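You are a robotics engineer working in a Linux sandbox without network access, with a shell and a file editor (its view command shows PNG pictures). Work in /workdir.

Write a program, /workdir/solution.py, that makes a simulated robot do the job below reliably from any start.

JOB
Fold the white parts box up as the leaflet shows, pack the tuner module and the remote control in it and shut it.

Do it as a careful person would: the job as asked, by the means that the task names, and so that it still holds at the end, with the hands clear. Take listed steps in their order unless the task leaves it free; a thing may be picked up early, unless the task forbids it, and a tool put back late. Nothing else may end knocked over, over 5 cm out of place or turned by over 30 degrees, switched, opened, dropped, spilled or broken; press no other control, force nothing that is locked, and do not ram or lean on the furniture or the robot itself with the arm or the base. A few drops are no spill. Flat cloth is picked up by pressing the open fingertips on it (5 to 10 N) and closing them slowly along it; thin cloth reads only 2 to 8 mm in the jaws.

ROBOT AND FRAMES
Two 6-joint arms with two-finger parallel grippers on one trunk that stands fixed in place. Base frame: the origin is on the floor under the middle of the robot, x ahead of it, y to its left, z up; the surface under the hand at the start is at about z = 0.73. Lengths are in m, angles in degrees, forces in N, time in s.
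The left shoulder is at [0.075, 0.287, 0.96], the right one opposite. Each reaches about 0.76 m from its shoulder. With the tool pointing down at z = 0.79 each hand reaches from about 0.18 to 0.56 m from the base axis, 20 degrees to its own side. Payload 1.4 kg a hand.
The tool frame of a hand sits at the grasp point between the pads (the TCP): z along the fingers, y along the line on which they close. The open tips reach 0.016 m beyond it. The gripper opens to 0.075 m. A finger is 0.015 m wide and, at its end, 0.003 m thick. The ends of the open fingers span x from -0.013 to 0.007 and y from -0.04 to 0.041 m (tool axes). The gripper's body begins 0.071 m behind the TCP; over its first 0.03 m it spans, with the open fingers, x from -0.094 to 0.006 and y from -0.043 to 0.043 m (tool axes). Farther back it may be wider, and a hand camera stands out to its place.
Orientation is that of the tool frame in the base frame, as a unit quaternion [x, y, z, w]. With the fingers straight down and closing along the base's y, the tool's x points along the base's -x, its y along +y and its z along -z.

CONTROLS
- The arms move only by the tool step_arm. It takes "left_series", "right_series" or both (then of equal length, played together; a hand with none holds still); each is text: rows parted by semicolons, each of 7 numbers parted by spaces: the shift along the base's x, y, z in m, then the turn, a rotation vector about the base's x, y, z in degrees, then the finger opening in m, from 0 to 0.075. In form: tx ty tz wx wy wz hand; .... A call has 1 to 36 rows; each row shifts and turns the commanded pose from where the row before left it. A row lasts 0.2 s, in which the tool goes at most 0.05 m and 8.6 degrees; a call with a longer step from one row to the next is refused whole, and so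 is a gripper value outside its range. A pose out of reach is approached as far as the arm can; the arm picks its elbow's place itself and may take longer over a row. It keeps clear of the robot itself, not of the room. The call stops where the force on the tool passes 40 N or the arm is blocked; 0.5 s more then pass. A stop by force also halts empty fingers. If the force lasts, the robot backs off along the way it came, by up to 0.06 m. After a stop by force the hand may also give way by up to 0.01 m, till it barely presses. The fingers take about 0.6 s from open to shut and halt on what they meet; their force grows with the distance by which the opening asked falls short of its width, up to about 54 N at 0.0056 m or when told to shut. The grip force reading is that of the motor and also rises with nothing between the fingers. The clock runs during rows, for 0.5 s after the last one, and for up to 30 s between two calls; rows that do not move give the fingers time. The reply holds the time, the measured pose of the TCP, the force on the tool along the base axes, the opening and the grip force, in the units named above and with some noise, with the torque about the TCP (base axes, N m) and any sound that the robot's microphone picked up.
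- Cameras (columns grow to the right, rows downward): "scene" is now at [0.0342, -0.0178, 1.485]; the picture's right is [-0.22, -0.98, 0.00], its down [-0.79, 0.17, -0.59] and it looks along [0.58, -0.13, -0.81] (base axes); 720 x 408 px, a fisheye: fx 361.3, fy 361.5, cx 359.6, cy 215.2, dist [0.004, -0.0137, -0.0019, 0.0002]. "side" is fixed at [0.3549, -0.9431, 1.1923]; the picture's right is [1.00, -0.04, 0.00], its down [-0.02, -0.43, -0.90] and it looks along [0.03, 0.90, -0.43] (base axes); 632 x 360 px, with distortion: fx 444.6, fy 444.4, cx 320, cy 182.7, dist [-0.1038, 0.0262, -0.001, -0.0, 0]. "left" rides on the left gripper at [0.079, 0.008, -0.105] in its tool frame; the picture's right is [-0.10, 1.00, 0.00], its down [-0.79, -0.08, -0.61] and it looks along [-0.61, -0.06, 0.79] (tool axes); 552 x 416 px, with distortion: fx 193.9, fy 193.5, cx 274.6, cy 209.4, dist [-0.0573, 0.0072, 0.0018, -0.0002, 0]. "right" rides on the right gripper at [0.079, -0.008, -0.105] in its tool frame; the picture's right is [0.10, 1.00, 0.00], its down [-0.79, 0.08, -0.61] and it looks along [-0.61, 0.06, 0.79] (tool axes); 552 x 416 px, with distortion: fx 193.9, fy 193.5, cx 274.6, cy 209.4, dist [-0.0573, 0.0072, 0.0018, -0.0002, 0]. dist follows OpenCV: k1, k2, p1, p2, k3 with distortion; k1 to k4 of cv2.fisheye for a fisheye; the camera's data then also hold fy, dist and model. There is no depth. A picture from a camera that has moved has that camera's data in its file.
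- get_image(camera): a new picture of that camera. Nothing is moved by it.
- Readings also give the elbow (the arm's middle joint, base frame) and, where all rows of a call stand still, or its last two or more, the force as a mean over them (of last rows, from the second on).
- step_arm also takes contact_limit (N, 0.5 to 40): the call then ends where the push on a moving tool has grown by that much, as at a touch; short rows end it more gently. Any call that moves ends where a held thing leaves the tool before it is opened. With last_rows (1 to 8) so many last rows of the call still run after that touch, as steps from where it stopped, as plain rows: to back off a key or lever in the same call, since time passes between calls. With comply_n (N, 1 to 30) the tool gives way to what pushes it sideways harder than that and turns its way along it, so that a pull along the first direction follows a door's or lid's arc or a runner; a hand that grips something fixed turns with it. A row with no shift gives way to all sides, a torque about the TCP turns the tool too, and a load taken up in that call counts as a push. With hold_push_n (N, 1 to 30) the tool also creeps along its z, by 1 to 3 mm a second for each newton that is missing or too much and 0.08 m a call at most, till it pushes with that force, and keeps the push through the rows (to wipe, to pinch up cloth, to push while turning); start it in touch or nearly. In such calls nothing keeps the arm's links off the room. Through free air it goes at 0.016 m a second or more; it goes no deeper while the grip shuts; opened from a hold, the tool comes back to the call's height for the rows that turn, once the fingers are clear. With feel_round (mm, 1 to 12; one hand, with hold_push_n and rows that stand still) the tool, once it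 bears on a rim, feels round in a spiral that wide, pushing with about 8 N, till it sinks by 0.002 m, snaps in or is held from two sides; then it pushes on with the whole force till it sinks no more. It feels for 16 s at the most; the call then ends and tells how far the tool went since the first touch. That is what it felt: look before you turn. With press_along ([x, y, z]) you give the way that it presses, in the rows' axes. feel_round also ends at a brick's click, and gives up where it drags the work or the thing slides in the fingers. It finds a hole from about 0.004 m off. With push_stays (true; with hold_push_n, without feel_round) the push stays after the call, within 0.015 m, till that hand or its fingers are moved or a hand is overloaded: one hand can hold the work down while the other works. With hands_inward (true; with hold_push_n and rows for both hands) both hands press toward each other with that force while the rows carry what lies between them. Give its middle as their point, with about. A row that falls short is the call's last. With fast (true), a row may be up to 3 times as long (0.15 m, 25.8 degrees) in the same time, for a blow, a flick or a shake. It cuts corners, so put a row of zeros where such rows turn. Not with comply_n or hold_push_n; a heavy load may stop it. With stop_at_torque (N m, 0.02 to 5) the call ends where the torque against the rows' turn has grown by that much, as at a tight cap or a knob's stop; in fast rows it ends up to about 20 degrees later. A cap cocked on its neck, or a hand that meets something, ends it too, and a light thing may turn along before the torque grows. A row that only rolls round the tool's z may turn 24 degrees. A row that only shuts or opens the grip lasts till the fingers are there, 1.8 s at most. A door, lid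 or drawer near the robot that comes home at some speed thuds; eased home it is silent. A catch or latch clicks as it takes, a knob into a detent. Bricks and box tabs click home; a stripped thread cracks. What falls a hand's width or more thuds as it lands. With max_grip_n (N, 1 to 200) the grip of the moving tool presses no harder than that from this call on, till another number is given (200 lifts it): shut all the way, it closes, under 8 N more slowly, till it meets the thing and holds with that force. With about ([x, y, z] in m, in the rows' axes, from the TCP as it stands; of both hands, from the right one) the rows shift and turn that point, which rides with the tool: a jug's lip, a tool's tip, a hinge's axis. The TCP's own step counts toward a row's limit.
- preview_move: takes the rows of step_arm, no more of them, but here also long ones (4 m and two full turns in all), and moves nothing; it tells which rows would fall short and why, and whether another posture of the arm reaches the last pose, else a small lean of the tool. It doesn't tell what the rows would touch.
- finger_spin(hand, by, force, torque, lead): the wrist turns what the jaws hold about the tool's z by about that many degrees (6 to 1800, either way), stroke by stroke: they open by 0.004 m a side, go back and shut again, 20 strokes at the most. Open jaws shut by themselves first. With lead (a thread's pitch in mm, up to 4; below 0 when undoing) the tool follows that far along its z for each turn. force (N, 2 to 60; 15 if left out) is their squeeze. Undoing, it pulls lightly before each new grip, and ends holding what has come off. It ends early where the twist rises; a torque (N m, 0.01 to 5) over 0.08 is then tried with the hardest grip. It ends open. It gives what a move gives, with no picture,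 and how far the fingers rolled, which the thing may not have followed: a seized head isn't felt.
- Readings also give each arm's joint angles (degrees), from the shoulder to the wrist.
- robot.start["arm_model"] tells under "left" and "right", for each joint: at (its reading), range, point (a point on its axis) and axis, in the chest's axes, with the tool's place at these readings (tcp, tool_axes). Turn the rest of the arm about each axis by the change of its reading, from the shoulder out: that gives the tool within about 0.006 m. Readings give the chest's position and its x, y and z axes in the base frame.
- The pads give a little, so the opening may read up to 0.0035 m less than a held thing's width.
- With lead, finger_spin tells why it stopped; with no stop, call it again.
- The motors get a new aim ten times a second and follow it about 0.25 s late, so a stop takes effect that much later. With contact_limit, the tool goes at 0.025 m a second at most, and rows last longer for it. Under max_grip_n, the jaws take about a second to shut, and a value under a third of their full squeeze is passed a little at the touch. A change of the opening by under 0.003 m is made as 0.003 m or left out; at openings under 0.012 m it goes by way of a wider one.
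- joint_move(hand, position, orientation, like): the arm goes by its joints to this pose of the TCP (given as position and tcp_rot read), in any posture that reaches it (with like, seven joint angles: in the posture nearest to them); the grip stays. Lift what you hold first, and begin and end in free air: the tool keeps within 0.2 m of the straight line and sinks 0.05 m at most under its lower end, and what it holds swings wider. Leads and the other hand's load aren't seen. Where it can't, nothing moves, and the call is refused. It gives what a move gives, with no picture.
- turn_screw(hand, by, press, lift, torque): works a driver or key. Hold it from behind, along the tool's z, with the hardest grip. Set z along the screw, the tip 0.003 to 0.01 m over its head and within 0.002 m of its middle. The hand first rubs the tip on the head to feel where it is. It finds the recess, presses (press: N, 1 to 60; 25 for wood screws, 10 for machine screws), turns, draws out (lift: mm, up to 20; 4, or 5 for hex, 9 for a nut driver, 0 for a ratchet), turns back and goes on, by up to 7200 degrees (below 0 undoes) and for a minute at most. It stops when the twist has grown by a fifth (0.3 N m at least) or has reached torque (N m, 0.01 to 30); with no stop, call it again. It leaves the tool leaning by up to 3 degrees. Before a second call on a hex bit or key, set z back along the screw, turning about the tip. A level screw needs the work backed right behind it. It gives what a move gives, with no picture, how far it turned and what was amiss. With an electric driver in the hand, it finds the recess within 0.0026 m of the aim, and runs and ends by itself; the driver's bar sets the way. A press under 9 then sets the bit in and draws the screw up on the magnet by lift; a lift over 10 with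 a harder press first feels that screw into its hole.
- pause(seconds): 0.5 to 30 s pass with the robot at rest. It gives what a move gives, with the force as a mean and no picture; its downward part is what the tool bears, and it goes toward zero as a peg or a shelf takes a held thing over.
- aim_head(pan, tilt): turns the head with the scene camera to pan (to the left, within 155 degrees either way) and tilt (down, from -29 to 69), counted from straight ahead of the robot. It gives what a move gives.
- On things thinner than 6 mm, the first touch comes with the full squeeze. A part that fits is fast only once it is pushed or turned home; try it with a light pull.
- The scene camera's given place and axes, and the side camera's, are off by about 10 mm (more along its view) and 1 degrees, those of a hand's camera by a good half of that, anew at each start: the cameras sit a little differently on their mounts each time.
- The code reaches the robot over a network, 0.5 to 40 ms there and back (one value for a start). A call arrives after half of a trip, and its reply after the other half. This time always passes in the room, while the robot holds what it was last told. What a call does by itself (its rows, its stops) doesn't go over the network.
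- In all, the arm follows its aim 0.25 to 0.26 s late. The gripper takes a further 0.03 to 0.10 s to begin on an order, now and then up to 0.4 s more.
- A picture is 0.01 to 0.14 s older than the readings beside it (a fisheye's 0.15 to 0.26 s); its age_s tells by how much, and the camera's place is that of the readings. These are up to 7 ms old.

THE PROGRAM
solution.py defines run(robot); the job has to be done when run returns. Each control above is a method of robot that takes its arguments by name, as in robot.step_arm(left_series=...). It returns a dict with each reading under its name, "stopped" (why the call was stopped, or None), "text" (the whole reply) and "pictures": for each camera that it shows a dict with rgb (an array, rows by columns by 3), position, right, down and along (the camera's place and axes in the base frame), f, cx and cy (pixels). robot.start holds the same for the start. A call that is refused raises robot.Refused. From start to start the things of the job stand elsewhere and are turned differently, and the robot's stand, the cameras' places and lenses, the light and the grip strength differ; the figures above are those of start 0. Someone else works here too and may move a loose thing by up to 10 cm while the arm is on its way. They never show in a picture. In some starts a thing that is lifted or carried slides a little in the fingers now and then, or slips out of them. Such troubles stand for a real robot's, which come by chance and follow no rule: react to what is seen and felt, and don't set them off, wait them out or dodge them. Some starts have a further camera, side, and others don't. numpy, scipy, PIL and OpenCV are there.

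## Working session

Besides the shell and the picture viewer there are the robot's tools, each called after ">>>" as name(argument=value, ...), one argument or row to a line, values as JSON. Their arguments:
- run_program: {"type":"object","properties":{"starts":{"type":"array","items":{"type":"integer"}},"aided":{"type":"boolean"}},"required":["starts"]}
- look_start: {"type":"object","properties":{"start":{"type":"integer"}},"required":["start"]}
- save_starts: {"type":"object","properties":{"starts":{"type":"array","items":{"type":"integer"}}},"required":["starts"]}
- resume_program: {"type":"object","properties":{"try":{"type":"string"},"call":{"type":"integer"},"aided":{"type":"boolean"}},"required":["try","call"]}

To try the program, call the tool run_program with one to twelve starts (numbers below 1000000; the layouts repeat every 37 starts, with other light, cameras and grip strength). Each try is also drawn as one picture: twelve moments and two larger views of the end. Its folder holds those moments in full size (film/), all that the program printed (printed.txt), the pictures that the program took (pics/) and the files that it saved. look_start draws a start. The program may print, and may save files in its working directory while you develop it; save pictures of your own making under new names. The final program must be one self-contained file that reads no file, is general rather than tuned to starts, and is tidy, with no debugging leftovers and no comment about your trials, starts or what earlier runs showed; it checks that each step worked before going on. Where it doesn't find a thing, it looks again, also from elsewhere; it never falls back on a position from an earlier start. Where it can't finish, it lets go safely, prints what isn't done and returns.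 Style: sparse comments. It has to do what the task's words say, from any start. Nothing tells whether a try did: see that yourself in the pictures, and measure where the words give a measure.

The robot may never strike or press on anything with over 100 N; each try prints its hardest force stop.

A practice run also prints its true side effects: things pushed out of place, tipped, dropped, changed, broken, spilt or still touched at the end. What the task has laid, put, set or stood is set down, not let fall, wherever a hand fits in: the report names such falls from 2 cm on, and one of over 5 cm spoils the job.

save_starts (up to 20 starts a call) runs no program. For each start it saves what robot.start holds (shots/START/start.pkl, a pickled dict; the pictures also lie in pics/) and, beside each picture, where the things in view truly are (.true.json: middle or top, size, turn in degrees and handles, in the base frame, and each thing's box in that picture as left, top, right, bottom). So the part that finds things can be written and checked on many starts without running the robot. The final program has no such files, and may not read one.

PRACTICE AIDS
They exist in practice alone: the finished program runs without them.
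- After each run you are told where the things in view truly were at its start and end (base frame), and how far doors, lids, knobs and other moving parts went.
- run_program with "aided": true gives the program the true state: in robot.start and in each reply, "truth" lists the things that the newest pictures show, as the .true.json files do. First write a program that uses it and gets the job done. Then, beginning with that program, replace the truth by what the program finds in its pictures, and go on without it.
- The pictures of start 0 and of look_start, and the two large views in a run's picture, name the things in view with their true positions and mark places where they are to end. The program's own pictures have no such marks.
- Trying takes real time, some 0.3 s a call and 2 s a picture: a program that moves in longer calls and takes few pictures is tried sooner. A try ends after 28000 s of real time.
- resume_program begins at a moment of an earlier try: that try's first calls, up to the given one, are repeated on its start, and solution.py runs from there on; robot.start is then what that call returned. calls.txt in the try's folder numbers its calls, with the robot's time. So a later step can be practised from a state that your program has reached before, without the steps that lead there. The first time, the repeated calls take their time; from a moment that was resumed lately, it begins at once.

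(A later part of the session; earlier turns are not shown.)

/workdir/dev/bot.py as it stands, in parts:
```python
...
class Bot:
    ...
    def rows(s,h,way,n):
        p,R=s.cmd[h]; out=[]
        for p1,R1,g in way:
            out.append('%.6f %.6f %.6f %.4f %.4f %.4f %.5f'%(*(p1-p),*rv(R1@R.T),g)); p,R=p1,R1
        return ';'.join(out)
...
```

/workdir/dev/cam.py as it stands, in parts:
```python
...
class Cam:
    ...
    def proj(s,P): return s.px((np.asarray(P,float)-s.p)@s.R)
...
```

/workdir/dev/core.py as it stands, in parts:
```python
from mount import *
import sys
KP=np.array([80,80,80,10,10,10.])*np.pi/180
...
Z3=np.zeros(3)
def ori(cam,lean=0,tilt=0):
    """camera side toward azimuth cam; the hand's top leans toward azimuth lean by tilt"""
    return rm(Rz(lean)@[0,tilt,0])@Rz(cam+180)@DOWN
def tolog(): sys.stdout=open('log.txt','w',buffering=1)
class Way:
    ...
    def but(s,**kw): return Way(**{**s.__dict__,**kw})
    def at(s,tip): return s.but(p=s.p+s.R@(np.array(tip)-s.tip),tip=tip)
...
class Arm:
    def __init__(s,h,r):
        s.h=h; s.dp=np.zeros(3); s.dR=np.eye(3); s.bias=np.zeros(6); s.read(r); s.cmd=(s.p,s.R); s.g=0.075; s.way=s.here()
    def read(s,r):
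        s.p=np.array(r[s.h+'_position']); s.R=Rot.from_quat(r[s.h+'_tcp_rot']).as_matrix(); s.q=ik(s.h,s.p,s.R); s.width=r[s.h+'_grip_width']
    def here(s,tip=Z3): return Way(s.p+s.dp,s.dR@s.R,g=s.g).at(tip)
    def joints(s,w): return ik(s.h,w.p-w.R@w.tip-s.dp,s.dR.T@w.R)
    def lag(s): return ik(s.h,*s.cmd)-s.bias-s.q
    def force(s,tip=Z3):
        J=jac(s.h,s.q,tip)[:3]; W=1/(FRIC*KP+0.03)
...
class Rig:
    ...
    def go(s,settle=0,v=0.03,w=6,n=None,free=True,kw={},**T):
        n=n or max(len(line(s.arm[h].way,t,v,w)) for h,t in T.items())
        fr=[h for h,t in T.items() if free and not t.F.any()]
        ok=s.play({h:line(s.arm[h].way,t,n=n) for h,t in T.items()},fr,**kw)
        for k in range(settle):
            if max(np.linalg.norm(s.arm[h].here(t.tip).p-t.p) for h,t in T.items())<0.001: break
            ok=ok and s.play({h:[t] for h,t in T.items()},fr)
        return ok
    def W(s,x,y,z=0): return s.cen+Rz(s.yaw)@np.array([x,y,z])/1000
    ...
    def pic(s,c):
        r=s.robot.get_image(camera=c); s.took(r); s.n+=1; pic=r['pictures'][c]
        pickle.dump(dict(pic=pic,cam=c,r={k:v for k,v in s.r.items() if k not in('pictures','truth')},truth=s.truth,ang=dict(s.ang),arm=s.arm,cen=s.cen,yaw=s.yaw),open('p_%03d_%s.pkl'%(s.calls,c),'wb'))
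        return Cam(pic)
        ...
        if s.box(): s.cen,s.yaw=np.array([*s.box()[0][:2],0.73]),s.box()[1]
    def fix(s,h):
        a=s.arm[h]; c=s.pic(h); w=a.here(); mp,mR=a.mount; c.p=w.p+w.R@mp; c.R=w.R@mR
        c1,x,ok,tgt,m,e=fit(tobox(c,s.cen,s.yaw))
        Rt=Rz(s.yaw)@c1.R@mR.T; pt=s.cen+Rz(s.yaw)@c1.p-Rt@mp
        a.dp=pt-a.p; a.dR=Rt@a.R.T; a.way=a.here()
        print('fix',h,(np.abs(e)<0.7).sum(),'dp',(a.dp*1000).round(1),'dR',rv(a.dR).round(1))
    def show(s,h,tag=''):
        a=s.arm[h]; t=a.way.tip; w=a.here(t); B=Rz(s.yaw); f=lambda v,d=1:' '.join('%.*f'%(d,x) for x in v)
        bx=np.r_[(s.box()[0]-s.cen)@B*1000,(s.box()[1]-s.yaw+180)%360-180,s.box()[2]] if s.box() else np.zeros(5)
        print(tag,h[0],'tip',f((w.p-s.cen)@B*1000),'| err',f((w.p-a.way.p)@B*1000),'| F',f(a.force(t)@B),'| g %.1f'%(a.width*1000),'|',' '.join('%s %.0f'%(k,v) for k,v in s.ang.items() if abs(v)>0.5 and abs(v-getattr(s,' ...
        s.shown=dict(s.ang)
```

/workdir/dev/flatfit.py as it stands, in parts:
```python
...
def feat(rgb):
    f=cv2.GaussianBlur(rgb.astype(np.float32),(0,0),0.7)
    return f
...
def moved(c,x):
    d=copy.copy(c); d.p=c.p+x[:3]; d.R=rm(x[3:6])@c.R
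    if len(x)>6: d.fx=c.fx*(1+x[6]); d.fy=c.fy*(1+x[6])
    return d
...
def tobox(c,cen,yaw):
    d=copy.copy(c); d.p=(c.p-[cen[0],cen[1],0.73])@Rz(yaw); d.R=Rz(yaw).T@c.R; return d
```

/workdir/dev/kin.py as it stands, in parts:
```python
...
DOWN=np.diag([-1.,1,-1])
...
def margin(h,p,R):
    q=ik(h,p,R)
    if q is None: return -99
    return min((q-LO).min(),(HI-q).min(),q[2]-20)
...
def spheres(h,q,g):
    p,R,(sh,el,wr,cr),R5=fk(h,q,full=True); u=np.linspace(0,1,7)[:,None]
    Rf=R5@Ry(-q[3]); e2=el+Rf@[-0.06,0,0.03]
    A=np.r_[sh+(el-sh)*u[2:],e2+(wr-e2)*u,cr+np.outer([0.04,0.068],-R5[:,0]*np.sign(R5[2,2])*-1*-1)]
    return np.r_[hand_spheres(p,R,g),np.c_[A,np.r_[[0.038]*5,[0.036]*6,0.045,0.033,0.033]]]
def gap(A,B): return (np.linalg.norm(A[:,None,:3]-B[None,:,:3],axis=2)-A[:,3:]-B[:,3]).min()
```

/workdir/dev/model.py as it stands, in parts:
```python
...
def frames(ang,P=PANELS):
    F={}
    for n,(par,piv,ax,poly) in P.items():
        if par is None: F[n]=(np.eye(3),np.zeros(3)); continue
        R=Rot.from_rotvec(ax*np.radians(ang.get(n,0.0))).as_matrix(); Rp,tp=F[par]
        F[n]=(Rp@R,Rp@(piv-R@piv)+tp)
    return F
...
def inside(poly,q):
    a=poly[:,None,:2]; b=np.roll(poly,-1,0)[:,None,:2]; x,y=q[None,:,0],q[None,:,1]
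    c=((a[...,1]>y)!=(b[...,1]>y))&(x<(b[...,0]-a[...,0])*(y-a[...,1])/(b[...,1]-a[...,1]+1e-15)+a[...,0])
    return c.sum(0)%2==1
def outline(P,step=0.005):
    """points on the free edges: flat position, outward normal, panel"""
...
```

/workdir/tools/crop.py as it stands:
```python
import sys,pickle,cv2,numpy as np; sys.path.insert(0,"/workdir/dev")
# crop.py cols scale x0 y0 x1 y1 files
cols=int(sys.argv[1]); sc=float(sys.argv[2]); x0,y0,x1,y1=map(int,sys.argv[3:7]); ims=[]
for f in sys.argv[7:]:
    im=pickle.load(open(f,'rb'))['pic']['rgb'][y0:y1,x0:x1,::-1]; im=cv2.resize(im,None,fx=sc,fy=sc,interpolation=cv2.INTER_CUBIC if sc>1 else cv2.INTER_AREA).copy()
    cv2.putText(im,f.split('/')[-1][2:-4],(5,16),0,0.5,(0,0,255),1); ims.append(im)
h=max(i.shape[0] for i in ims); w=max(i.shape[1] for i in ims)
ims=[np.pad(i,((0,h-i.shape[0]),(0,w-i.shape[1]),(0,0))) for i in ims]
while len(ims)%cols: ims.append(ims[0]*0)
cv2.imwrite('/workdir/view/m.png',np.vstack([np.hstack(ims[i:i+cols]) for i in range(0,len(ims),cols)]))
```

```bash
cd /workdir; sed -i 's/-R5\[:,0\]\*np.sign(R5\[2,2\])\*-1\*-1/-R5[:,0]/' dev/kin.py; cat > solution.py <<'E'
import sys; sys.path.insert(0,'/workdir/dev')
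from core import *
import re
def run(robot):
    tolog(); b=Rig(robot); rng=np.random.default_rng(1); U=rng.uniform; D=[]
    b.go(left=Way([0.35,0.3,0.9],DOWN),right=Way([0.35,-0.3,0.9],DOWN))
    def prev(T):
        kw={}
        for h,ws in T.items():
            p,R=b.arm[h].cmd; rows=[]
            for w in ws: rows.append('%f %f %f %f %f %f %f'%(*(w.p-p),*rv(w.R@R.T),w.g)); p,R=w.p,w.R
            kw[h+'_series']=';'.join(rows)
        return robot.preview_move(**kw)['text']
    for k in range(230):
        while 1:
            g=rng.choice([0,0.075],2)
            if k<150:
                L=Way([U(.3,.5),U(-.03,.12),U(.745,.8)],ori(U(70,290),U(0,200),U(0,40)),g=g[0]); R=ori(U(70,290),U(160,360),U(0,30))
                A=Way([U(.3,.5),L.p[1]-0.3,U(.745,.82)],R,g=g[1]); B=A.but(p=A.p+[0,0.3,0])
            else:
                L=Way([0.35,0.3,0.9],DOWN,g=0.075); A=Way([0.36,U(-.1,0),U(.745,.88)],ori(U(70,330),U(0,360),U(0,30)),g=g[1]); B=A.but(p=A.p+[-0.2,0,0])
            if min(margin('left',L.p,L.R),margin('right',A.p,A.R),margin('right',B.p,B.R))>3: break
        D.append((L,A,B,prev({'left':[L,L],'right':[A,B]})))
    pickle.dump(D,open('D.pkl','wb'))
E
```

```text
(no output)
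```

>>> run_program(
  starts=[15],
  aided=true,
)

```text
start 15: the program ran to its end; ended at 10 s after 231 calls; force stops 0; side effects: none; picture: runs/020_start15/film.png
truly, at the start (base frame, m): white parts box middle [0.521, 0.059, 0.731], turned 168.0 degrees; tuner module middle [0.584, 0.329, 0.738], turned 64.0 degrees; white parts box inside top [0.521, 0.057, 0.733], turned 168.0 degrees; remote control middle [0.553, -0.365, 0.738], turned 137.0 degrees; white parts box right lid wing middle [0.369, -0.113, 0.731], turned to 0.0 degrees (shut 90.0, open 0.0); white parts box lid middle [0.481, -0.133, 0.731], turned to -0.0 degrees (shut 90.0, open 0.0); white parts box lid flap middle [0.462, -0.222, 0.731], turned to -0.0 degrees (shut 90.0, open 0.0); white parts box right back ear middle [0.378, -0.011, 0.731], turned to 0.0 degrees (shut 90.0, open 0.0); white parts box back wall middle [0.501, -0.04, 0.731], turned to -0.0 degrees (shut 90.0, open 0.0); white parts box right side middle [0.398, 0.085, 0.731], turned to -0.0 degrees (shut 90.0, open 0.0); white parts box right front ear middle [0.419, 0.18, 0.731], turned to -0.0 degrees (shut 90.0, open 0.0); white parts box left lid wing middle [0.592, -0.159, 0.731], turned to 0.0 degrees (shut 90.0, open 0.0); white parts box left back ear middle [0.624, -0.062, 0.731], turned to 0.0 degrees (shut 90.0, open 0.0); white parts box front wall middle [0.542, 0.158, 0.731], turned to -0.0 degrees (shut 90.0, open 0.0); white parts box wall top middle [0.549, 0.189, 0.731], turned to -0.0 degrees (shut 90.0, open 0.0); white parts box inner wall middle [0.555, 0.221, 0.731], turned to -0.0 degrees (shut 90.0, open 0.0)
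truly, at the end (base frame, m): white parts box middle [0.521, 0.059, 0.731], turned 168.0 degrees; tuner module middle [0.584, 0.329, 0.738], turned 64.0 degrees; white parts box inside top [0.521, 0.057, 0.733], turned 168.0 degrees; remote control middle [0.553, -0.365, 0.738], turned 137.0 degrees; white parts box lid flap middle [0.462, -0.222, 0.731], turned to -0.0 degrees (shut 90.0, open 0.0); white parts box right front ear middle [0.419, 0.18, 0.731], turned to -0.0 degrees (shut 90.0, open 0.0); white parts box right lid wing middle [0.369, -0.113, 0.731], turned to 0.0 degrees (shut 90.0, open 0.0); white parts box lid middle [0.481, -0.133, 0.731], turned to -0.0 degrees (shut 90.0, open 0.0); white parts box right side middle [0.398, 0.085, 0.731], turned to -0.0 degrees (shut 90.0, open 0.0); white parts box inner wall middle [0.555, 0.221, 0.731], turned to -0.0 degrees (shut 90.0, open 0.0); green magnet ring middle [0.388, -0.536, 0.745], turned -78.0 degrees; white parts box wall top middle [0.549, 0.189, 0.731], turned to -0.0 degrees (shut 90.0, open 0.0); white parts box front wall middle [0.542, 0.158, 0.731], turned to -0.0 degrees (shut 90.0, open 0.0); spacer ring middle [0.488, -0.535, 0.745], turned -90.0 degrees; white parts box left lid wing middle [0.592, -0.159, 0.731], turned to 0.0 degrees (shut 90.0, open 0.0); white parts box right back ear middle [0.378, -0.011, 0.731], turned to 0.0 degrees (shut 90.0, open 0.0)
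truly, parts that move: white parts box right lid wing turns from 90 (shut) to 0 (open) degrees: 0 at the start, 0 to 0 on the way, 0 at the end; white parts box lid turns from 90 (shut) to 0 (open) degrees: -0 at the start, -0 to -0 on the way, -0 at the end; white parts box lid flap turns from 90 (shut) to 0 (open) degrees: -0 at the start, -0 to -0 on the way, -0 at the end; white parts box right back ear turns from 90 (shut) to 0 (open) degrees: 0 at the start, 0 to 0 on the way, 0 at the end; white parts box back wall turns from 90 (shut) to 0 (open) degrees: -0 at the start, -0 to -0 on the way, -0 at the end; white parts box right side turns from 90 (shut) to 0 (open) degrees: -0 at the start, -0 to -0 on the way, -0 at the end; white parts box right front ear turns from 90 (shut) to 0 (open) degrees: -0 at the start, -0 to -0 on the way, -0 at the end; white parts box left lid wing turns from 90 (shut) to 0 (open) degrees: 0 at the start, 0 to 0 on the way, 0 at the end
```

```bash
cd /workdir; cat > /tmp/a.py <<'E'
import sys,re; sys.path[:0]=['/workdir/dev','/workdir/tools']
from core import *
D=pickle.load(open('runs/020_start15/D.pkl','rb')); G=[];C=[]
for k,(L,A,B,t) in enumerate(D):
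    m=re.match(r"right hand would fall short: row 2 \(row 2: the arm would meet the (other arm|robot's body); short by ([\d.]+) m",t)
    if not m: continue
    d=B.p-A.p; p=B.p-d/np.linalg.norm(d)*float(m[2]); S=spheres('right',ik('right',p,A.R),A.g)
    if m[1]=='other arm':
        T=spheres('left',ik('left',L.p,L.R),L.g); M=np.linalg.norm(S[:,None,:3]-T[None,:,:3],axis=2)-S[:,3:]-T[:,3]; i,j=np.unravel_index(M.argmin(),M.shape); G.append((round(M.min()*1000),int(i),int(j)))
    else: C.append(S)
print(len(HAND),sorted(G))
from scipy.optimize import least_squares
def cg(x,S):
    S=S[np.r_[:len(HAND),len(HAND)+8:len(S)]]
    return (np.hypot(np.maximum(S[:,0]-x[0],0),np.maximum(np.maximum(x[1]-S[:,2],S[:,2]-x[2]),0))-S[:,3]).min()
r=least_squares(lambda x:[cg(x,S) for S in C],[0.17,0.83,0.9],loss='soft_l1',f_scale=0.003); print(len(C),r.x,np.sort(r.fun*1000).round())
E
python /tmp/a.py
```

```text
52 [(-41, 43, 51), (-32, 43, 51), (-31, 43, 51), (-29, 35, 51), (-29, 43, 27), (-28, 26, 51), (-27, 43, 51), (-27, 51, 43), (-27, 51, 44), (-27, 51, 44), (-23, 39, 31), (-23, 42, 34), (-23, 44, 51), (-23, 46, 51), (-23, 51, 43), (-22, 44, 51), (-21, 26, 43), (-21, 42, 32), (-21, 51, 64), (-21, 51, 64), (-20, 44, 51), (-20, 51, 45), (-19, 14, 37), (-19, 30, 25), (-19, 36, 42), (-19, 40, 40), (-18, 13, 33), (-18, 26, 29), (-18, 64, 51), (-17, 34, 51), (-17, 42, 51), (-17, 65, 51), (-16, 28, 40), (-16, 51, 51), (-16, 65, 51), (-15, 10, 40), (-15, 20, 40), (-15, 26, 34), (-15, 51, 64), (-14, 22, 17), (-14, 41, 21), (-13, 4, 27), (-13, 41, 40), (-12, 26, 41), (-12, 43, 51), (-12, 51, 44), (-12, 65, 51), (-11, 16, 37), (-11, 65, 51), (-10, 20, 27), (-10, 24, 34), (-10, 32, 19), (-10, 36, 46), (-10, 41, 34), (-10, 46, 51), (-10, 65, 51), (-9, 26, 32), (-9, 33, 34), (-9, 36, 23), (-8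, 40, 27), (-6, 30, 42), (-6, 65, 51), (-5, 32, 40), (-5, 41, 27), (-5, 65, 45), (-4, 40, 31), (-4, 48, 48), (-4, 51, 65), (-4, 51, 65), (-4, 65, 65), (-3, 26, 19), (-3, 32, 37), (-3, 65, 65), (-3, 65, 65), (-2, 8, 40), (-2, 32, 27), (-2, 33, 40), (-2, 51, 34), (-2, 51, 44), (-2, 65, 65), (-1, 44, 65), (-1, 44, 65), (-1, 45, 65), (-1, 65, 65), (-1, 65, 65), (0, 18, 33), (0, 32, 15), (0, 46, 65), (2, 42, 34), (2, 65, 65), (2, 65, 65), (3, 33, 34), (4, 36, 46), (4, 65, 65), (5, 14, 33), (5, 46, 32), (5, 65, 65), (5, 65, 65), (6, 32, 64), (6, 65, 45), (6, 65, 45), (6, 65, 63), (6, 65, 65), (7, 65, 63), (8, 46, 65), (8, 64, 33), (8, 65, 65), (8, 65, 65), (9, 65, 63), (9, 65, 65), (10, 65, 31), (10, 65, 63), (11, 65, 45), (12, 45, 65), (13, 42, 65), (18, 39, 65)]
78 [0.1754 0.8234 0.8634] [-23. -20. -20. -15. -15. -11. -10.  -9.  -9.  -9.  -9.  -8.  -8.  -8.  -8.  -8.  -7.  -7.  -7.  -7.  -7.  -7.  -7.  -6.  -6.  -6.  -6.  -6.  -5.  -5.  -5.  -5.  -5.  -5.  -4.  -4.  -4.  -4.  -4.
  -4.  -3.  -3.  -3.  -3.  -2.  -2.  -2.  -2.  -0.   1.   3.   3.   5.   8.   8.   8.   8.   8.   9.  10.  11.  11.  11.  11.  12.  13.  13.  14.  15.  16.  16.  17.  17.  17.  18.  21.  21.  22.]
```

```bash
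cd /workdir; sed -i 's/S=S\[np.r_\[:len(HAND),len(HAND)+8:len(S)\]\]/S=S[np.r_[:len(HAND)-5,len(HAND)+8:len(S)]]/; s/^print(len(HAND).*//' /tmp/a.py; python /tmp/a.py; sed -i 's/0.045,0.033,0.033/0.045,0.035,0.038/' dev/kin.py; python tools/crop.py 1 1.5 0 60 420 360 runs/014_start2/p_023_side.pkl
```

```text
78 [0.1778 0.8206 0.8849] [-14. -14. -13. -12. -11. -11. -11. -11. -11. -11. -11. -10. -10.  -9.  -9.  -9.  -9.  -9.  -9.  -9.  -9.  -8.  -8.  -7.  -7.  -7.  -7.  -7.  -7.  -7.  -7.  -6.  -6.  -6.  -6.  -5.  -5.  -5.  -5.
  -5.  -4.  -4.  -3.  -2.  -0.   0.   0.   0.   1.   2.   2.   2.   3.   3.   3.   3.   4.   4.   4.   5.   5.   6.   6.   6.   6.   6.   7.   8.   9.  11.  12.  12.  13.  14.  46.  67.  81.  87.]
```

View /workdir/view/m.png

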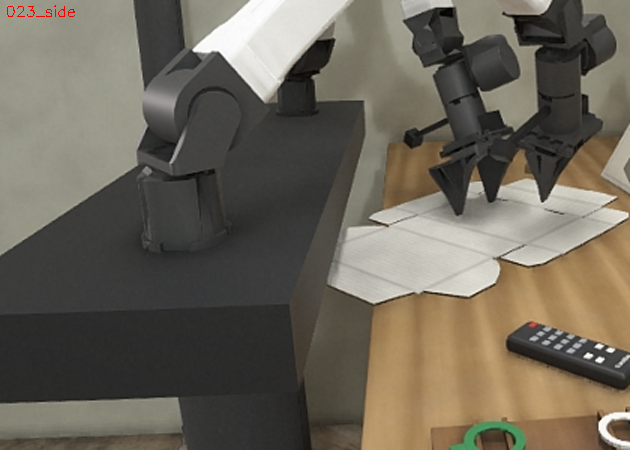

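```bash
cd /workdir; cat > dev/see.py <<'E'
from mount import *
PN=list(PANELS)
_o=outline(PANELS,0.006)
EP=np.repeat(np.array([a for a,b,c in _o]),2,0); EN=np.repeat(np.array([b for a,b,c in _o]),2,0); EI=np.repeat([PN.index(c) for a,b,c in _o],2)
EZ=np.tile([[0,0,1.],[0,0,-1]],(len(_o),1)); EP=EP+EZ*T/2
def posed(ang):
    F=frames(ang); return np.array([F[n][0] for n in PN]),np.array([F[n][1] for n in PN])
def hits(eye,D,Rs,ts):
    """distance along the rays to each panel, inf where missed"""
    out=np.full((len(PN),len(D)),np.inf)
    for k,n in enumerate(PN):
        e=(eye-ts[k])@Rs[k]; d=D@Rs[k]
        for z in(0,T):
            t=(z-e[2])/np.where(abs(d[:,2])<1e-9,1e-9,d[:,2]); m=(t>0)&inside(PANELS[n][3],e+d*t[:,None]); out[k,m]=np.minimum(out[k,m],t[m])
    return out
def rims(c,ang,block=None):
    """visible outline points: index, picture place, outward direction, whether card lies behind"""
    Rs,ts=posed(ang); R=Rs[EI]; P=np.einsum('nij,nj->ni',R,EP)+ts[EI]; N=np.einsum('nij,nj->ni',R,EN); Z=np.einsum('nij,nj->ni',R,EZ)
    v=c.p-P; i=np.flatnonzero((((v*N).sum(1)>0)!=((v*Z).sum(1)>0))&(-v@c.R[:,2]>0.03)&(-v@c.R[:,2]>0.35*np.linalg.norm(v,axis=1)))
    P,N,Z,v=P[i],N[i],Z[i],v[i]; dist=np.linalg.norm(v,axis=1); D=-v/dist[:,None]; tan=np.cross(Z,N)
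    o=np.cross(tan,D); sharp=np.linalg.norm(o,axis=1); o*=(np.sign((o*(N+Z)).sum(1))/(sharp+1e-9))[:,None]
    u=c.proj(P); t=c.proj(P+tan*1e-3)-u; t/=np.linalg.norm(t,axis=1)[:,None]+1e-12; m=np.c_[t[:,1],-t[:,0]]; m*=np.sign((m*(c.proj(P+o*1e-3)-u)).sum(1))[:,None]
    h,w=c.rgb.shape[:2]; ok=(sharp>0.3)&(u>4).all(1)&(u<[w-5,h-5]).all(1)
    near=hits(c.p,D+o*0.5/c.fx,Rs,ts).min(0); far=hits(c.p,D+o*4/c.fx,Rs,ts).min(0)
    ok&=np.minimum(near,far)>dist+0.012
    if block is not None:
        S=block[:,:3]-c.p; al=D@S.T; ok&=~(((S*S).sum(1)-al**2<block[:,3]**2)&(al>0)&(al<dist[:,None])).any(1)
    return i[ok],u[ok],m[ok],np.isfinite(far)[ok]
def points(ang,i):
    Rs,ts=posed(ang); return np.einsum('nij,nj->ni',Rs[EI[i]],EP[i])+ts[EI[i]]
def woodedges(f,u,m,rng):
    s=np.arange(-rng-3,rng+3.01,0.5); xy=u[:,None]+m[:,None]*s[None,:,None]
    V=np.stack([map_coordinates(f[...,k],[xy[...,1],xy[...,0]],order=1,mode='nearest') for k in(0,2)],-1)
    ch=(V[...,0]-V[...,1])/(V[...,0]+V[...,1]+10); B=V[...,1]; gB=(B[:,:-2]-B[:,2:])[:,5:-5]
    sc=np.where((ch[:,12:]-ch[:,:-12]>0.08)&(B[:,:-12]>B[:,12:]*1.2),gB,0); i=sc.argmax(1); r=np.arange(len(u))
    ok=(sc[r,i]>2)&(i>0)&(i<sc.shape[1]-1); i=np.clip(i,1,sc.shape[1]-2); y0,y1,y2=gB[r,i-1],gB[r,i],gB[r,i+1]
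    return ok,u+m*(0.28+s[6:-6][i]+0.5*np.clip(0.5*(y0-y2)/np.minimum(y0-2*y1+y2,-1e-6),-1,1))[:,None]
def afit(c0,ang,block=None,rngs=(25,16,10,6,3,2),sg=(.012,3)):
    f=feat(c0.rgb); x=np.zeros(6); c=c0; sg=np.repeat(sg,3)
    for rng in rngs:
        i,u,m,on=rims(c,ang,block); i,u,m=i[~on],u[~on],m[~on]; ok,tgt=woodedges(f,u,m,rng); P=points(ang,i[ok])
        r=least_squares(lambda x:np.r_[((moved(c0,x).proj(P)-tgt[ok])*m[ok]).sum(1),x/sg*0.5],x,loss='cauchy',f_scale=max(0.4,rng/5),x_scale=sg); x=r.x; c=moved(c0,x)
    return c,x,r.fun[:-6],len(i)
def draw(c,ang,sc=2,block=None):
    im=cv2.resize(c.rgb[...,::-1],None,fx=sc,fy=sc,interpolation=cv2.INTER_CUBIC).copy(); i,u,m,on=rims(c,ang,block)
    for p,o in zip(u,on): cv2.circle(im,tuple(((p+.5)*sc).astype(int)),1,(255,0,0) if o else (0,0,255),-1)
    return im
_g=np.stack(np.meshgrid(np.arange(-160,161,10),np.arange(-200,320,10)),-1).reshape(-1,2)/1000
FILL={n:np.r_[np.c_[_g,np.full(len(_g),T/2)][inside(v[3],_g)],EP[EI==k][::2]-[0,0,T/2]] for k,(n,v) in enumerate(PANELS.items())}
def cloud(ang,skip=()):
    F=frames(ang); P=np.concatenate([FILL[n]@F[n][0].T+F[n][1] for n in PN if n not in skip]); return P[P[:,2]>0.006]
E
python - <<'E'
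import re
s=open('/workdir/dev/core.py').read()
s=s.replace("from mount import *","from see import *")
s=s.replace("s.dp=np.zeros(3); s.dR=np.eye(3); s.bias","s.off=np.zeros(6); s.bias")
s=s.replace("return Way(s.p+s.dp,s.dR@s.R,g=s.g).at(tip)","return Way(*fk(s.h,s.q+s.off),g=s.g).at(tip)")
s=s.replace("    def joints(s,w): return ik(s.h,w.p-w.R@w.tip-s.dp,s.dR.T@w.R)","""    def joints(s,w):
        q=ik(s.h,w.p-w.R@w.tip,w.R); return None if q is None else q-s.off
    def body(s): return spheres(s.h,s.q+s.off,s.width)""")
a=s.index("    def fix(s,h):"); b=s.index("    def show(s")
s=s[:a]+'''    def tobox(s,S): return np.c_[(S[:,:3]-s.cen)@Rz(s.yaw),S[:,3]]
    def blockers(s,cam):
        S=[a.body() for a in s.arm.values()]
        return s.tobox(np.concatenate([np.delete(B,np.s_[len(HAND)-5:len(HAND)],0) if h==cam else B*[1,1,1,1.2] for h,B in zip(s.arm,S)]))
    def fix(s,h):
        a=s.arm[h]; c=s.pic(h); w=a.here(); mp,mR=a.mount; c.p=w.p+w.R@mp; c.R=w.R@mR
        c1,x,e,n=afit(tobox(c,s.cen,s.yaw),s.ang,s.blockers(h))
        Rt=Rz(s.yaw)@c1.R@mR.T; pt=s.cen+Rz(s.yaw)@c1.p-Rt@mp
        a.off=ik(h,pt,Rt)-a.q; a.way=a.here(a.way.tip)
        print('fix',h[0],(np.abs(e)<0.7).sum(),'of',n,'moved',((pt-w.p)*1000).round(1),'off',a.off.round(1))
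'''+s[b:]
open('/workdir/dev/core.py','w').write(s)
E
cat > dev/plan.py <<'E'
from core import *
import itertools
TIP=np.array([0,0,0.015]); TABLE=0.73
def az(v): return np.degrees(np.arctan2(v[1],v[0]))
def chest(S): return (np.hypot(np.maximum(S[:,0]-0.18,0),np.maximum(np.maximum(0.82-S[:,2],S[:,2]-0.89),0))-S[:,3]).min()
def sweep(a,ways,card=None):
    """room that an arm takes along these ways, and its least margin (1 = ample)"""
    out=[]; m=9
    for w in ways:
        q=a.joints(w)
        if q is None: return None,-9
        qs=[q]+([q+jac(a.h,q,w.tip)[:3].T@(w.F*[1,1,0])/KP] if np.hypot(*w.F[:2])>2 else [])
        lim=q+jac(a.h,q,w.tip)[:3].T@w.F/KP if w.F.any() else q
        m=min(m,min((np.minimum(q,lim)-LO).min(),(HI-np.maximum(q,lim)).min())/10,(min(q[2],lim[2])-30)/20)
        if m<0: return None,m-1
        for k,x in enumerate(qs):
            S=spheres(a.h,x+a.off,w.g); out.append(S); m=min(m,chest(np.delete(S,np.s_[len(HAND):len(HAND)+5],0))/0.02)
            if k==0:
                up=S[:len(HAND)][HAND[:,2]<-0.03]; m=min(m,((up[:,2]-up[:,3]).min()-TABLE-0.003)/0.01)
                if card is not None and len(card): m=min(m,(cdist(S[:len(HAND),:3],card).min(1)-HAND[:,3]).min()/0.012)
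    return np.concatenate(out),m
from scipy.spatial.distance import cdist
def gap(A,B): return (cdist(A[:,:3],B[:,:3])-A[:,3:]-B[:,3]).min()
def pair(As,Bs,cost=lambda a,b:0):
    """As, Bs: (key, room, margin, cost); the best two that keep apart"""
    val=lambda x:min(x[2],1)*3-x[3]; best=(-99,None,None,0)
    As=sorted([a for a in As if a[1] is not None],key=val,reverse=True); Bs=sorted([b for b in Bs if b[1] is not None],key=val,reverse=True)
    for a in As:
        for b in Bs:
            if min(val(a)-b[3],val(b)-a[3])-cost(a[0],b[0])<=best[0]: continue
            m=min(a[2],b[2],gap(a[1],b[1])/0.025,1); v=3*m-a[3]-b[3]-cost(a[0],b[0])
            if v>best[0]: best=(v,a[0],b[0],m)
    return best
class Edge:
    def __init__(s,name,c,u,L,along,spots):
        s.name,s.c,s.u,s.L,s.along,s.spots=name,np.array([*c,1.5]),np.array([*u,0.]),L,along,spots; s.e=np.cross([0,0,1],s.u)
def grid(xs,ys): return [(x,y) for x in xs for y in ys]
EDGES={'front':Edge('front',(0,-71.5),(0,-1),121.5,(0,-20,20),grid((0,-45,45),(0,30))),
       'flap':Edge('flap',(0,262.6),(0,1),49.6,(0,-40,40),grid((0,-50,50),(155,180)))}
for s,n in((1,'R'),(-1,'L')):
    EDGES['side'+n]=Edge('side'+n,(96.5*s,0),(s,0),58.2,(0,-45,45),grid((-55*s,-20*s),(0,-50,50)))
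    EDGES['wing'+n]=Edge('wing'+n,(92*s,213),(s,0),50.1,(0,-10,10),grid((-55*s,-20*s),(155,195,230)))
def edgeway(b,E,key,an,r,lean,g,push=0,lift=0,down=0):
    """the pusher's finger on a panel turned by an, r from its crease"""
    along,side,pitch=key; t=np.radians(an); up=np.array([0,0,1.]); d=E.u*np.cos(t)+up*np.sin(t); nrm=up*np.cos(t)-E.u*np.sin(t)
    cam=az(b.V(*E.e*side)); R=rm(b.V(*E.e)*lean)@ori(cam,cam,pitch)
    tip=[0.006*np.sign(pitch),np.sign((R.T@b.V(*E.u))[1])*g/2,0.015] if g else [0,-0.0027*np.sign((R.T@b.V(*E.u))[1]),0.015]
    return Way(b.W(*(E.c+E.e*along+d*r-nrm*1.5)),R,tip,b.V(*(nrm*lift-d*push-up*down)),g)
def holdway(b,key,F=Z3):
    (x,y),lean,tilt,cam=key; return Way(b.W(x,y,3),ori(lean+cam,lean,tilt),TIP,F,0.0)
def holders(b,h,spots,card):
    s=1 if h=='left' else -1; out=[]
    for key in itertools.product(spots,s*np.array([60,100,140,180]),(15,30,45),(0,-45,45,-90,90)):
        out.append((key,*sweep(b.arm[h],[holdway(b,key,np.array([0,0,-20.]))],card),key[2]/100))
    return out
def card(b,ang,skip=()): return b.cen+cloud(ang,skip)@Rz(b.yaw).T
def family(name): return [n for n in PN if n==name or PANELS[n][0] and PANELS[n][0] in family_(name)]
def family(name):
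    f=[name]
    for n in PN:
        if PANELS[n][0] in f: f.append(n)
    return f
def plan_edge(b,E,ang,phase,top=150):
    best=(-99,); still=card(b,ang,family(E.name)); swept=np.concatenate([card(b,{**ang,E.name:x}) for x in((0,60) if phase=='raise' else (60,top))])
    for hp,hh in(H,H[::-1]):
        P=[]
        for key in itertools.product(E.along,(1,-1),(-30,-15,15,30)):
            w=lambda *x,**k:edgeway(b,E,key,*x,**k)
            ways=[w(0,E.L+12,6,0.075),w(0,E.L,6,0.075,push=12 if E.L<100 else 7),w(30,E.L,6,0.075,push=12 if E.L<100 else 7),w(70,E.L*.9,10,0.075,lift=3)] if phase=='raise' else [w(x,E.L*.78,l,0.0,lift=4) for x,l in((30,15),(90,8),(top,0))]
            P.append((key,*sweep(b.arm[hp],ways,still),abs(key[0])/300+abs(key[2])/150))
        if max(p[2] for p in P)<0: continue
        lever=lambda p,h:abs((np.array([*h[0],0])-E.c)@E.e-p[0])/(100 if phase=='raise' else 400)
        r=pair(P,holders(b,hh,E.spots,swept),lever)
        if r[0]>best[0]: best=(*r,hp,hh)
    return best
E
cat > /tmp/a.py <<'E'
import sys,time; sys.path[:0]=['/workdir/dev','/workdir/tools']
from plan import *
b=Rig.__new__(Rig); d=pickle.load(open('shots/2/start.pkl','rb')); b.arm={h:Arm(h,d) for h in H}
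for x,y,yaw in((.38,.0,180),(.38,.0,160),(.38,.0,140),(.43,0,180),(.43,0,160),(.43,0,140)):
    b.cen=np.array([x,y,.73]); b.yaw=yaw; t=time.time(); print(x,y,yaw)
    for n,ang in(('sideL',{}),('sideR',{'sideL':88})):
        for ph in('raise','over'):
            r=plan_edge(b,EDGES[n],ang,ph); print('  ',n,ph,'%.2f'%r[0],*((r[1],r[2][0],*map(int,r[2][1:]),'m %.2f'%r[3],r[4]) if len(r)>1 and r[1] else ()))
    print(time.time()-t)
E
python /tmp/a.py
```

```text
0.38 0.0 180
   sideL raise 2.45 (45, 1, 30) (55, -50) -180 15 90 m 1.00 left
   sideL over 1.58 (45, -1, -30) (55, -50) -60 15 0 m 0.70 left
   sideR raise 1.60 (0, 1, -15) (-55, 0) 60 30 0 m 0.67 right
   sideR over -99.00
3.0092077255249023
0.38 0.0 160
   sideL raise 2.65 (0, -1, 30) (55, 0) 140 15 -90 m 1.00 right
   sideL over 2.65 (0, -1, 30) (55, 0) 140 15 -90 m 1.00 right
   sideR raise 2.00 (-45, 1, -15) (-20, 0) -140 30 -45 m 1.00 left
   sideR over 2.49 (-45, 1, -30) (-55, -50) -140 15 0 m 1.00 left
2.48832106590271
0.38 0.0 140
   sideL raise 2.75 (0, -1, 15) (55, 0) 100 15 -45 m 1.00 right
   sideL over 2.75 (0, -1, 15) (55, 0) 140 15 -90 m 1.00 right
   sideR raise 2.35 (0, 1, -30) (-20, 0) -140 45 -45 m 1.00 left
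   sideR over 2.65 (0, 1, -30) (-55, 0) -140 15 0 m 1.00 left
3.0447072982788086
0.43 0 180
   sideL raise 0.18 (45, -1, -30) (55, -50) -60 15 0 m 0.24 left
   sideL over -99.00
   sideR raise 1.95 (0, -1, 15) (-20, 50) -100 45 -45 m 1.00 left
   sideR over 2.47 (0, 1, 15) (-20, -50) 60 30 45 m 1.00 right
3.4651427268981934
0.43 0 160
   sideL raise 2.45 (-45, -1, 30) (55, 50) 140 15 -90 m 1.00 right
   sideL over 0.93 (-45, -1, 30) (55, 50) 100 15 -45 m 0.48 right
   sideR raise 2.45 (45, -1, -30) (-55, 50) -100 15 0 m 1.00 left
   sideR over 2.65 (0, 1, -30) (-55, 0) -140 15 0 m 1.00 left
3.0364692211151123
0.43 0 140
   sideL raise 2.65 (0, -1, 30) (55, 0) 140 15 -90 m 1.00 right
   sideL over 2.65 (0, -1, 30) (55, 0) 140 15 90 m 1.00 right
   sideR raise 2.35 (0, 1, -30) (-20, 0) -140 45 -45 m 1.00 left
   sideR over 2.65 (0, 1, -30) (-55, 0) -140 15 0 m 1.00 left
3.237605333328247
```

```bash
cd /workdir; ls; ls dev tools runs; wc -l dev/*.py; cat solution.py
```

```text
dev
pics
runs
shots
solution.py
start0
tools
view
dev:
__pycache__
bot.py
cam.py
core.py
ex.py
flatfit.py
kin.py
model.py
mount.py
plan.py
see.py

runs:
003_start3
004_start3
005_start21
006_start21
007_start21
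008_start21
009_start31
010_start2
011_start13
011_start15
012_start15
013_start15
014_start2
015_start2
016_start2
017_start2
018_start2
019_start15
020_start15

tools:
crop.py
log.sh
mont.py
plot.py
rect.py
sheet.py
summ.py
   58 dev/bot.py
   26 dev/cam.py
  114 dev/core.py
   50 dev/ex.py
   44 dev/flatfit.py
   58 dev/kin.py
   50 dev/model.py
   33 dev/mount.py
   75 dev/plan.py
   51 dev/see.py
  559 total
import sys; sys.path.insert(0,'/workdir/dev')
from core import *
import re
def run(robot):
    tolog(); b=Rig(robot); rng=np.random.default_rng(1); U=rng.uniform; D=[]
    b.go(left=Way([0.35,0.3,0.9],DOWN),right=Way([0.35,-0.3,0.9],DOWN))
    def prev(T):
        kw={}
        for h,ws in T.items():
            p,R=b.arm[h].cmd; rows=[]
            for w in ws: rows.append('%f %f %f %f %f %f %f'%(*(w.p-p),*rv(w.R@R.T),w.g)); p,R=w.p,w.R
            kw[h+'_series']=';'.join(rows)
        return robot.preview_move(**kw)['text']
    for k in range(230):
        while 1:
            g=rng.choice([0,0.075],2)
            if k<150:
                L=Way([U(.3,.5),U(-.03,.12),U(.745,.8)],ori(U(70,290),U(0,200),U(0,40)),g=g[0]); R=ori(U(70,290),U(160,360),U(0,30))
                A=Way([U(.3,.5),L.p[1]-0.3,U(.745,.82)],R,g=g[1]); B=A.but(p=A.p+[0,0.3,0])
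            else:
                L=Way([0.35,0.3,0.9],DOWN,g=0.075); A=Way([0.36,U(-.1,0),U(.745,.88)],ori(U(70,330),U(0,360),U(0,30)),g=g[1]); B=A.but(p=A.p+[-0.2,0,0])
            if min(margin('left',L.p,L.R),margin('right',A.p,A.R),margin('right',B.p,B.R))>3: break
        D.append((L,A,B,prev({'left':[L,L],'right':[A,B]})))
    pickle.dump(D,open('D.pkl','wb'))
```

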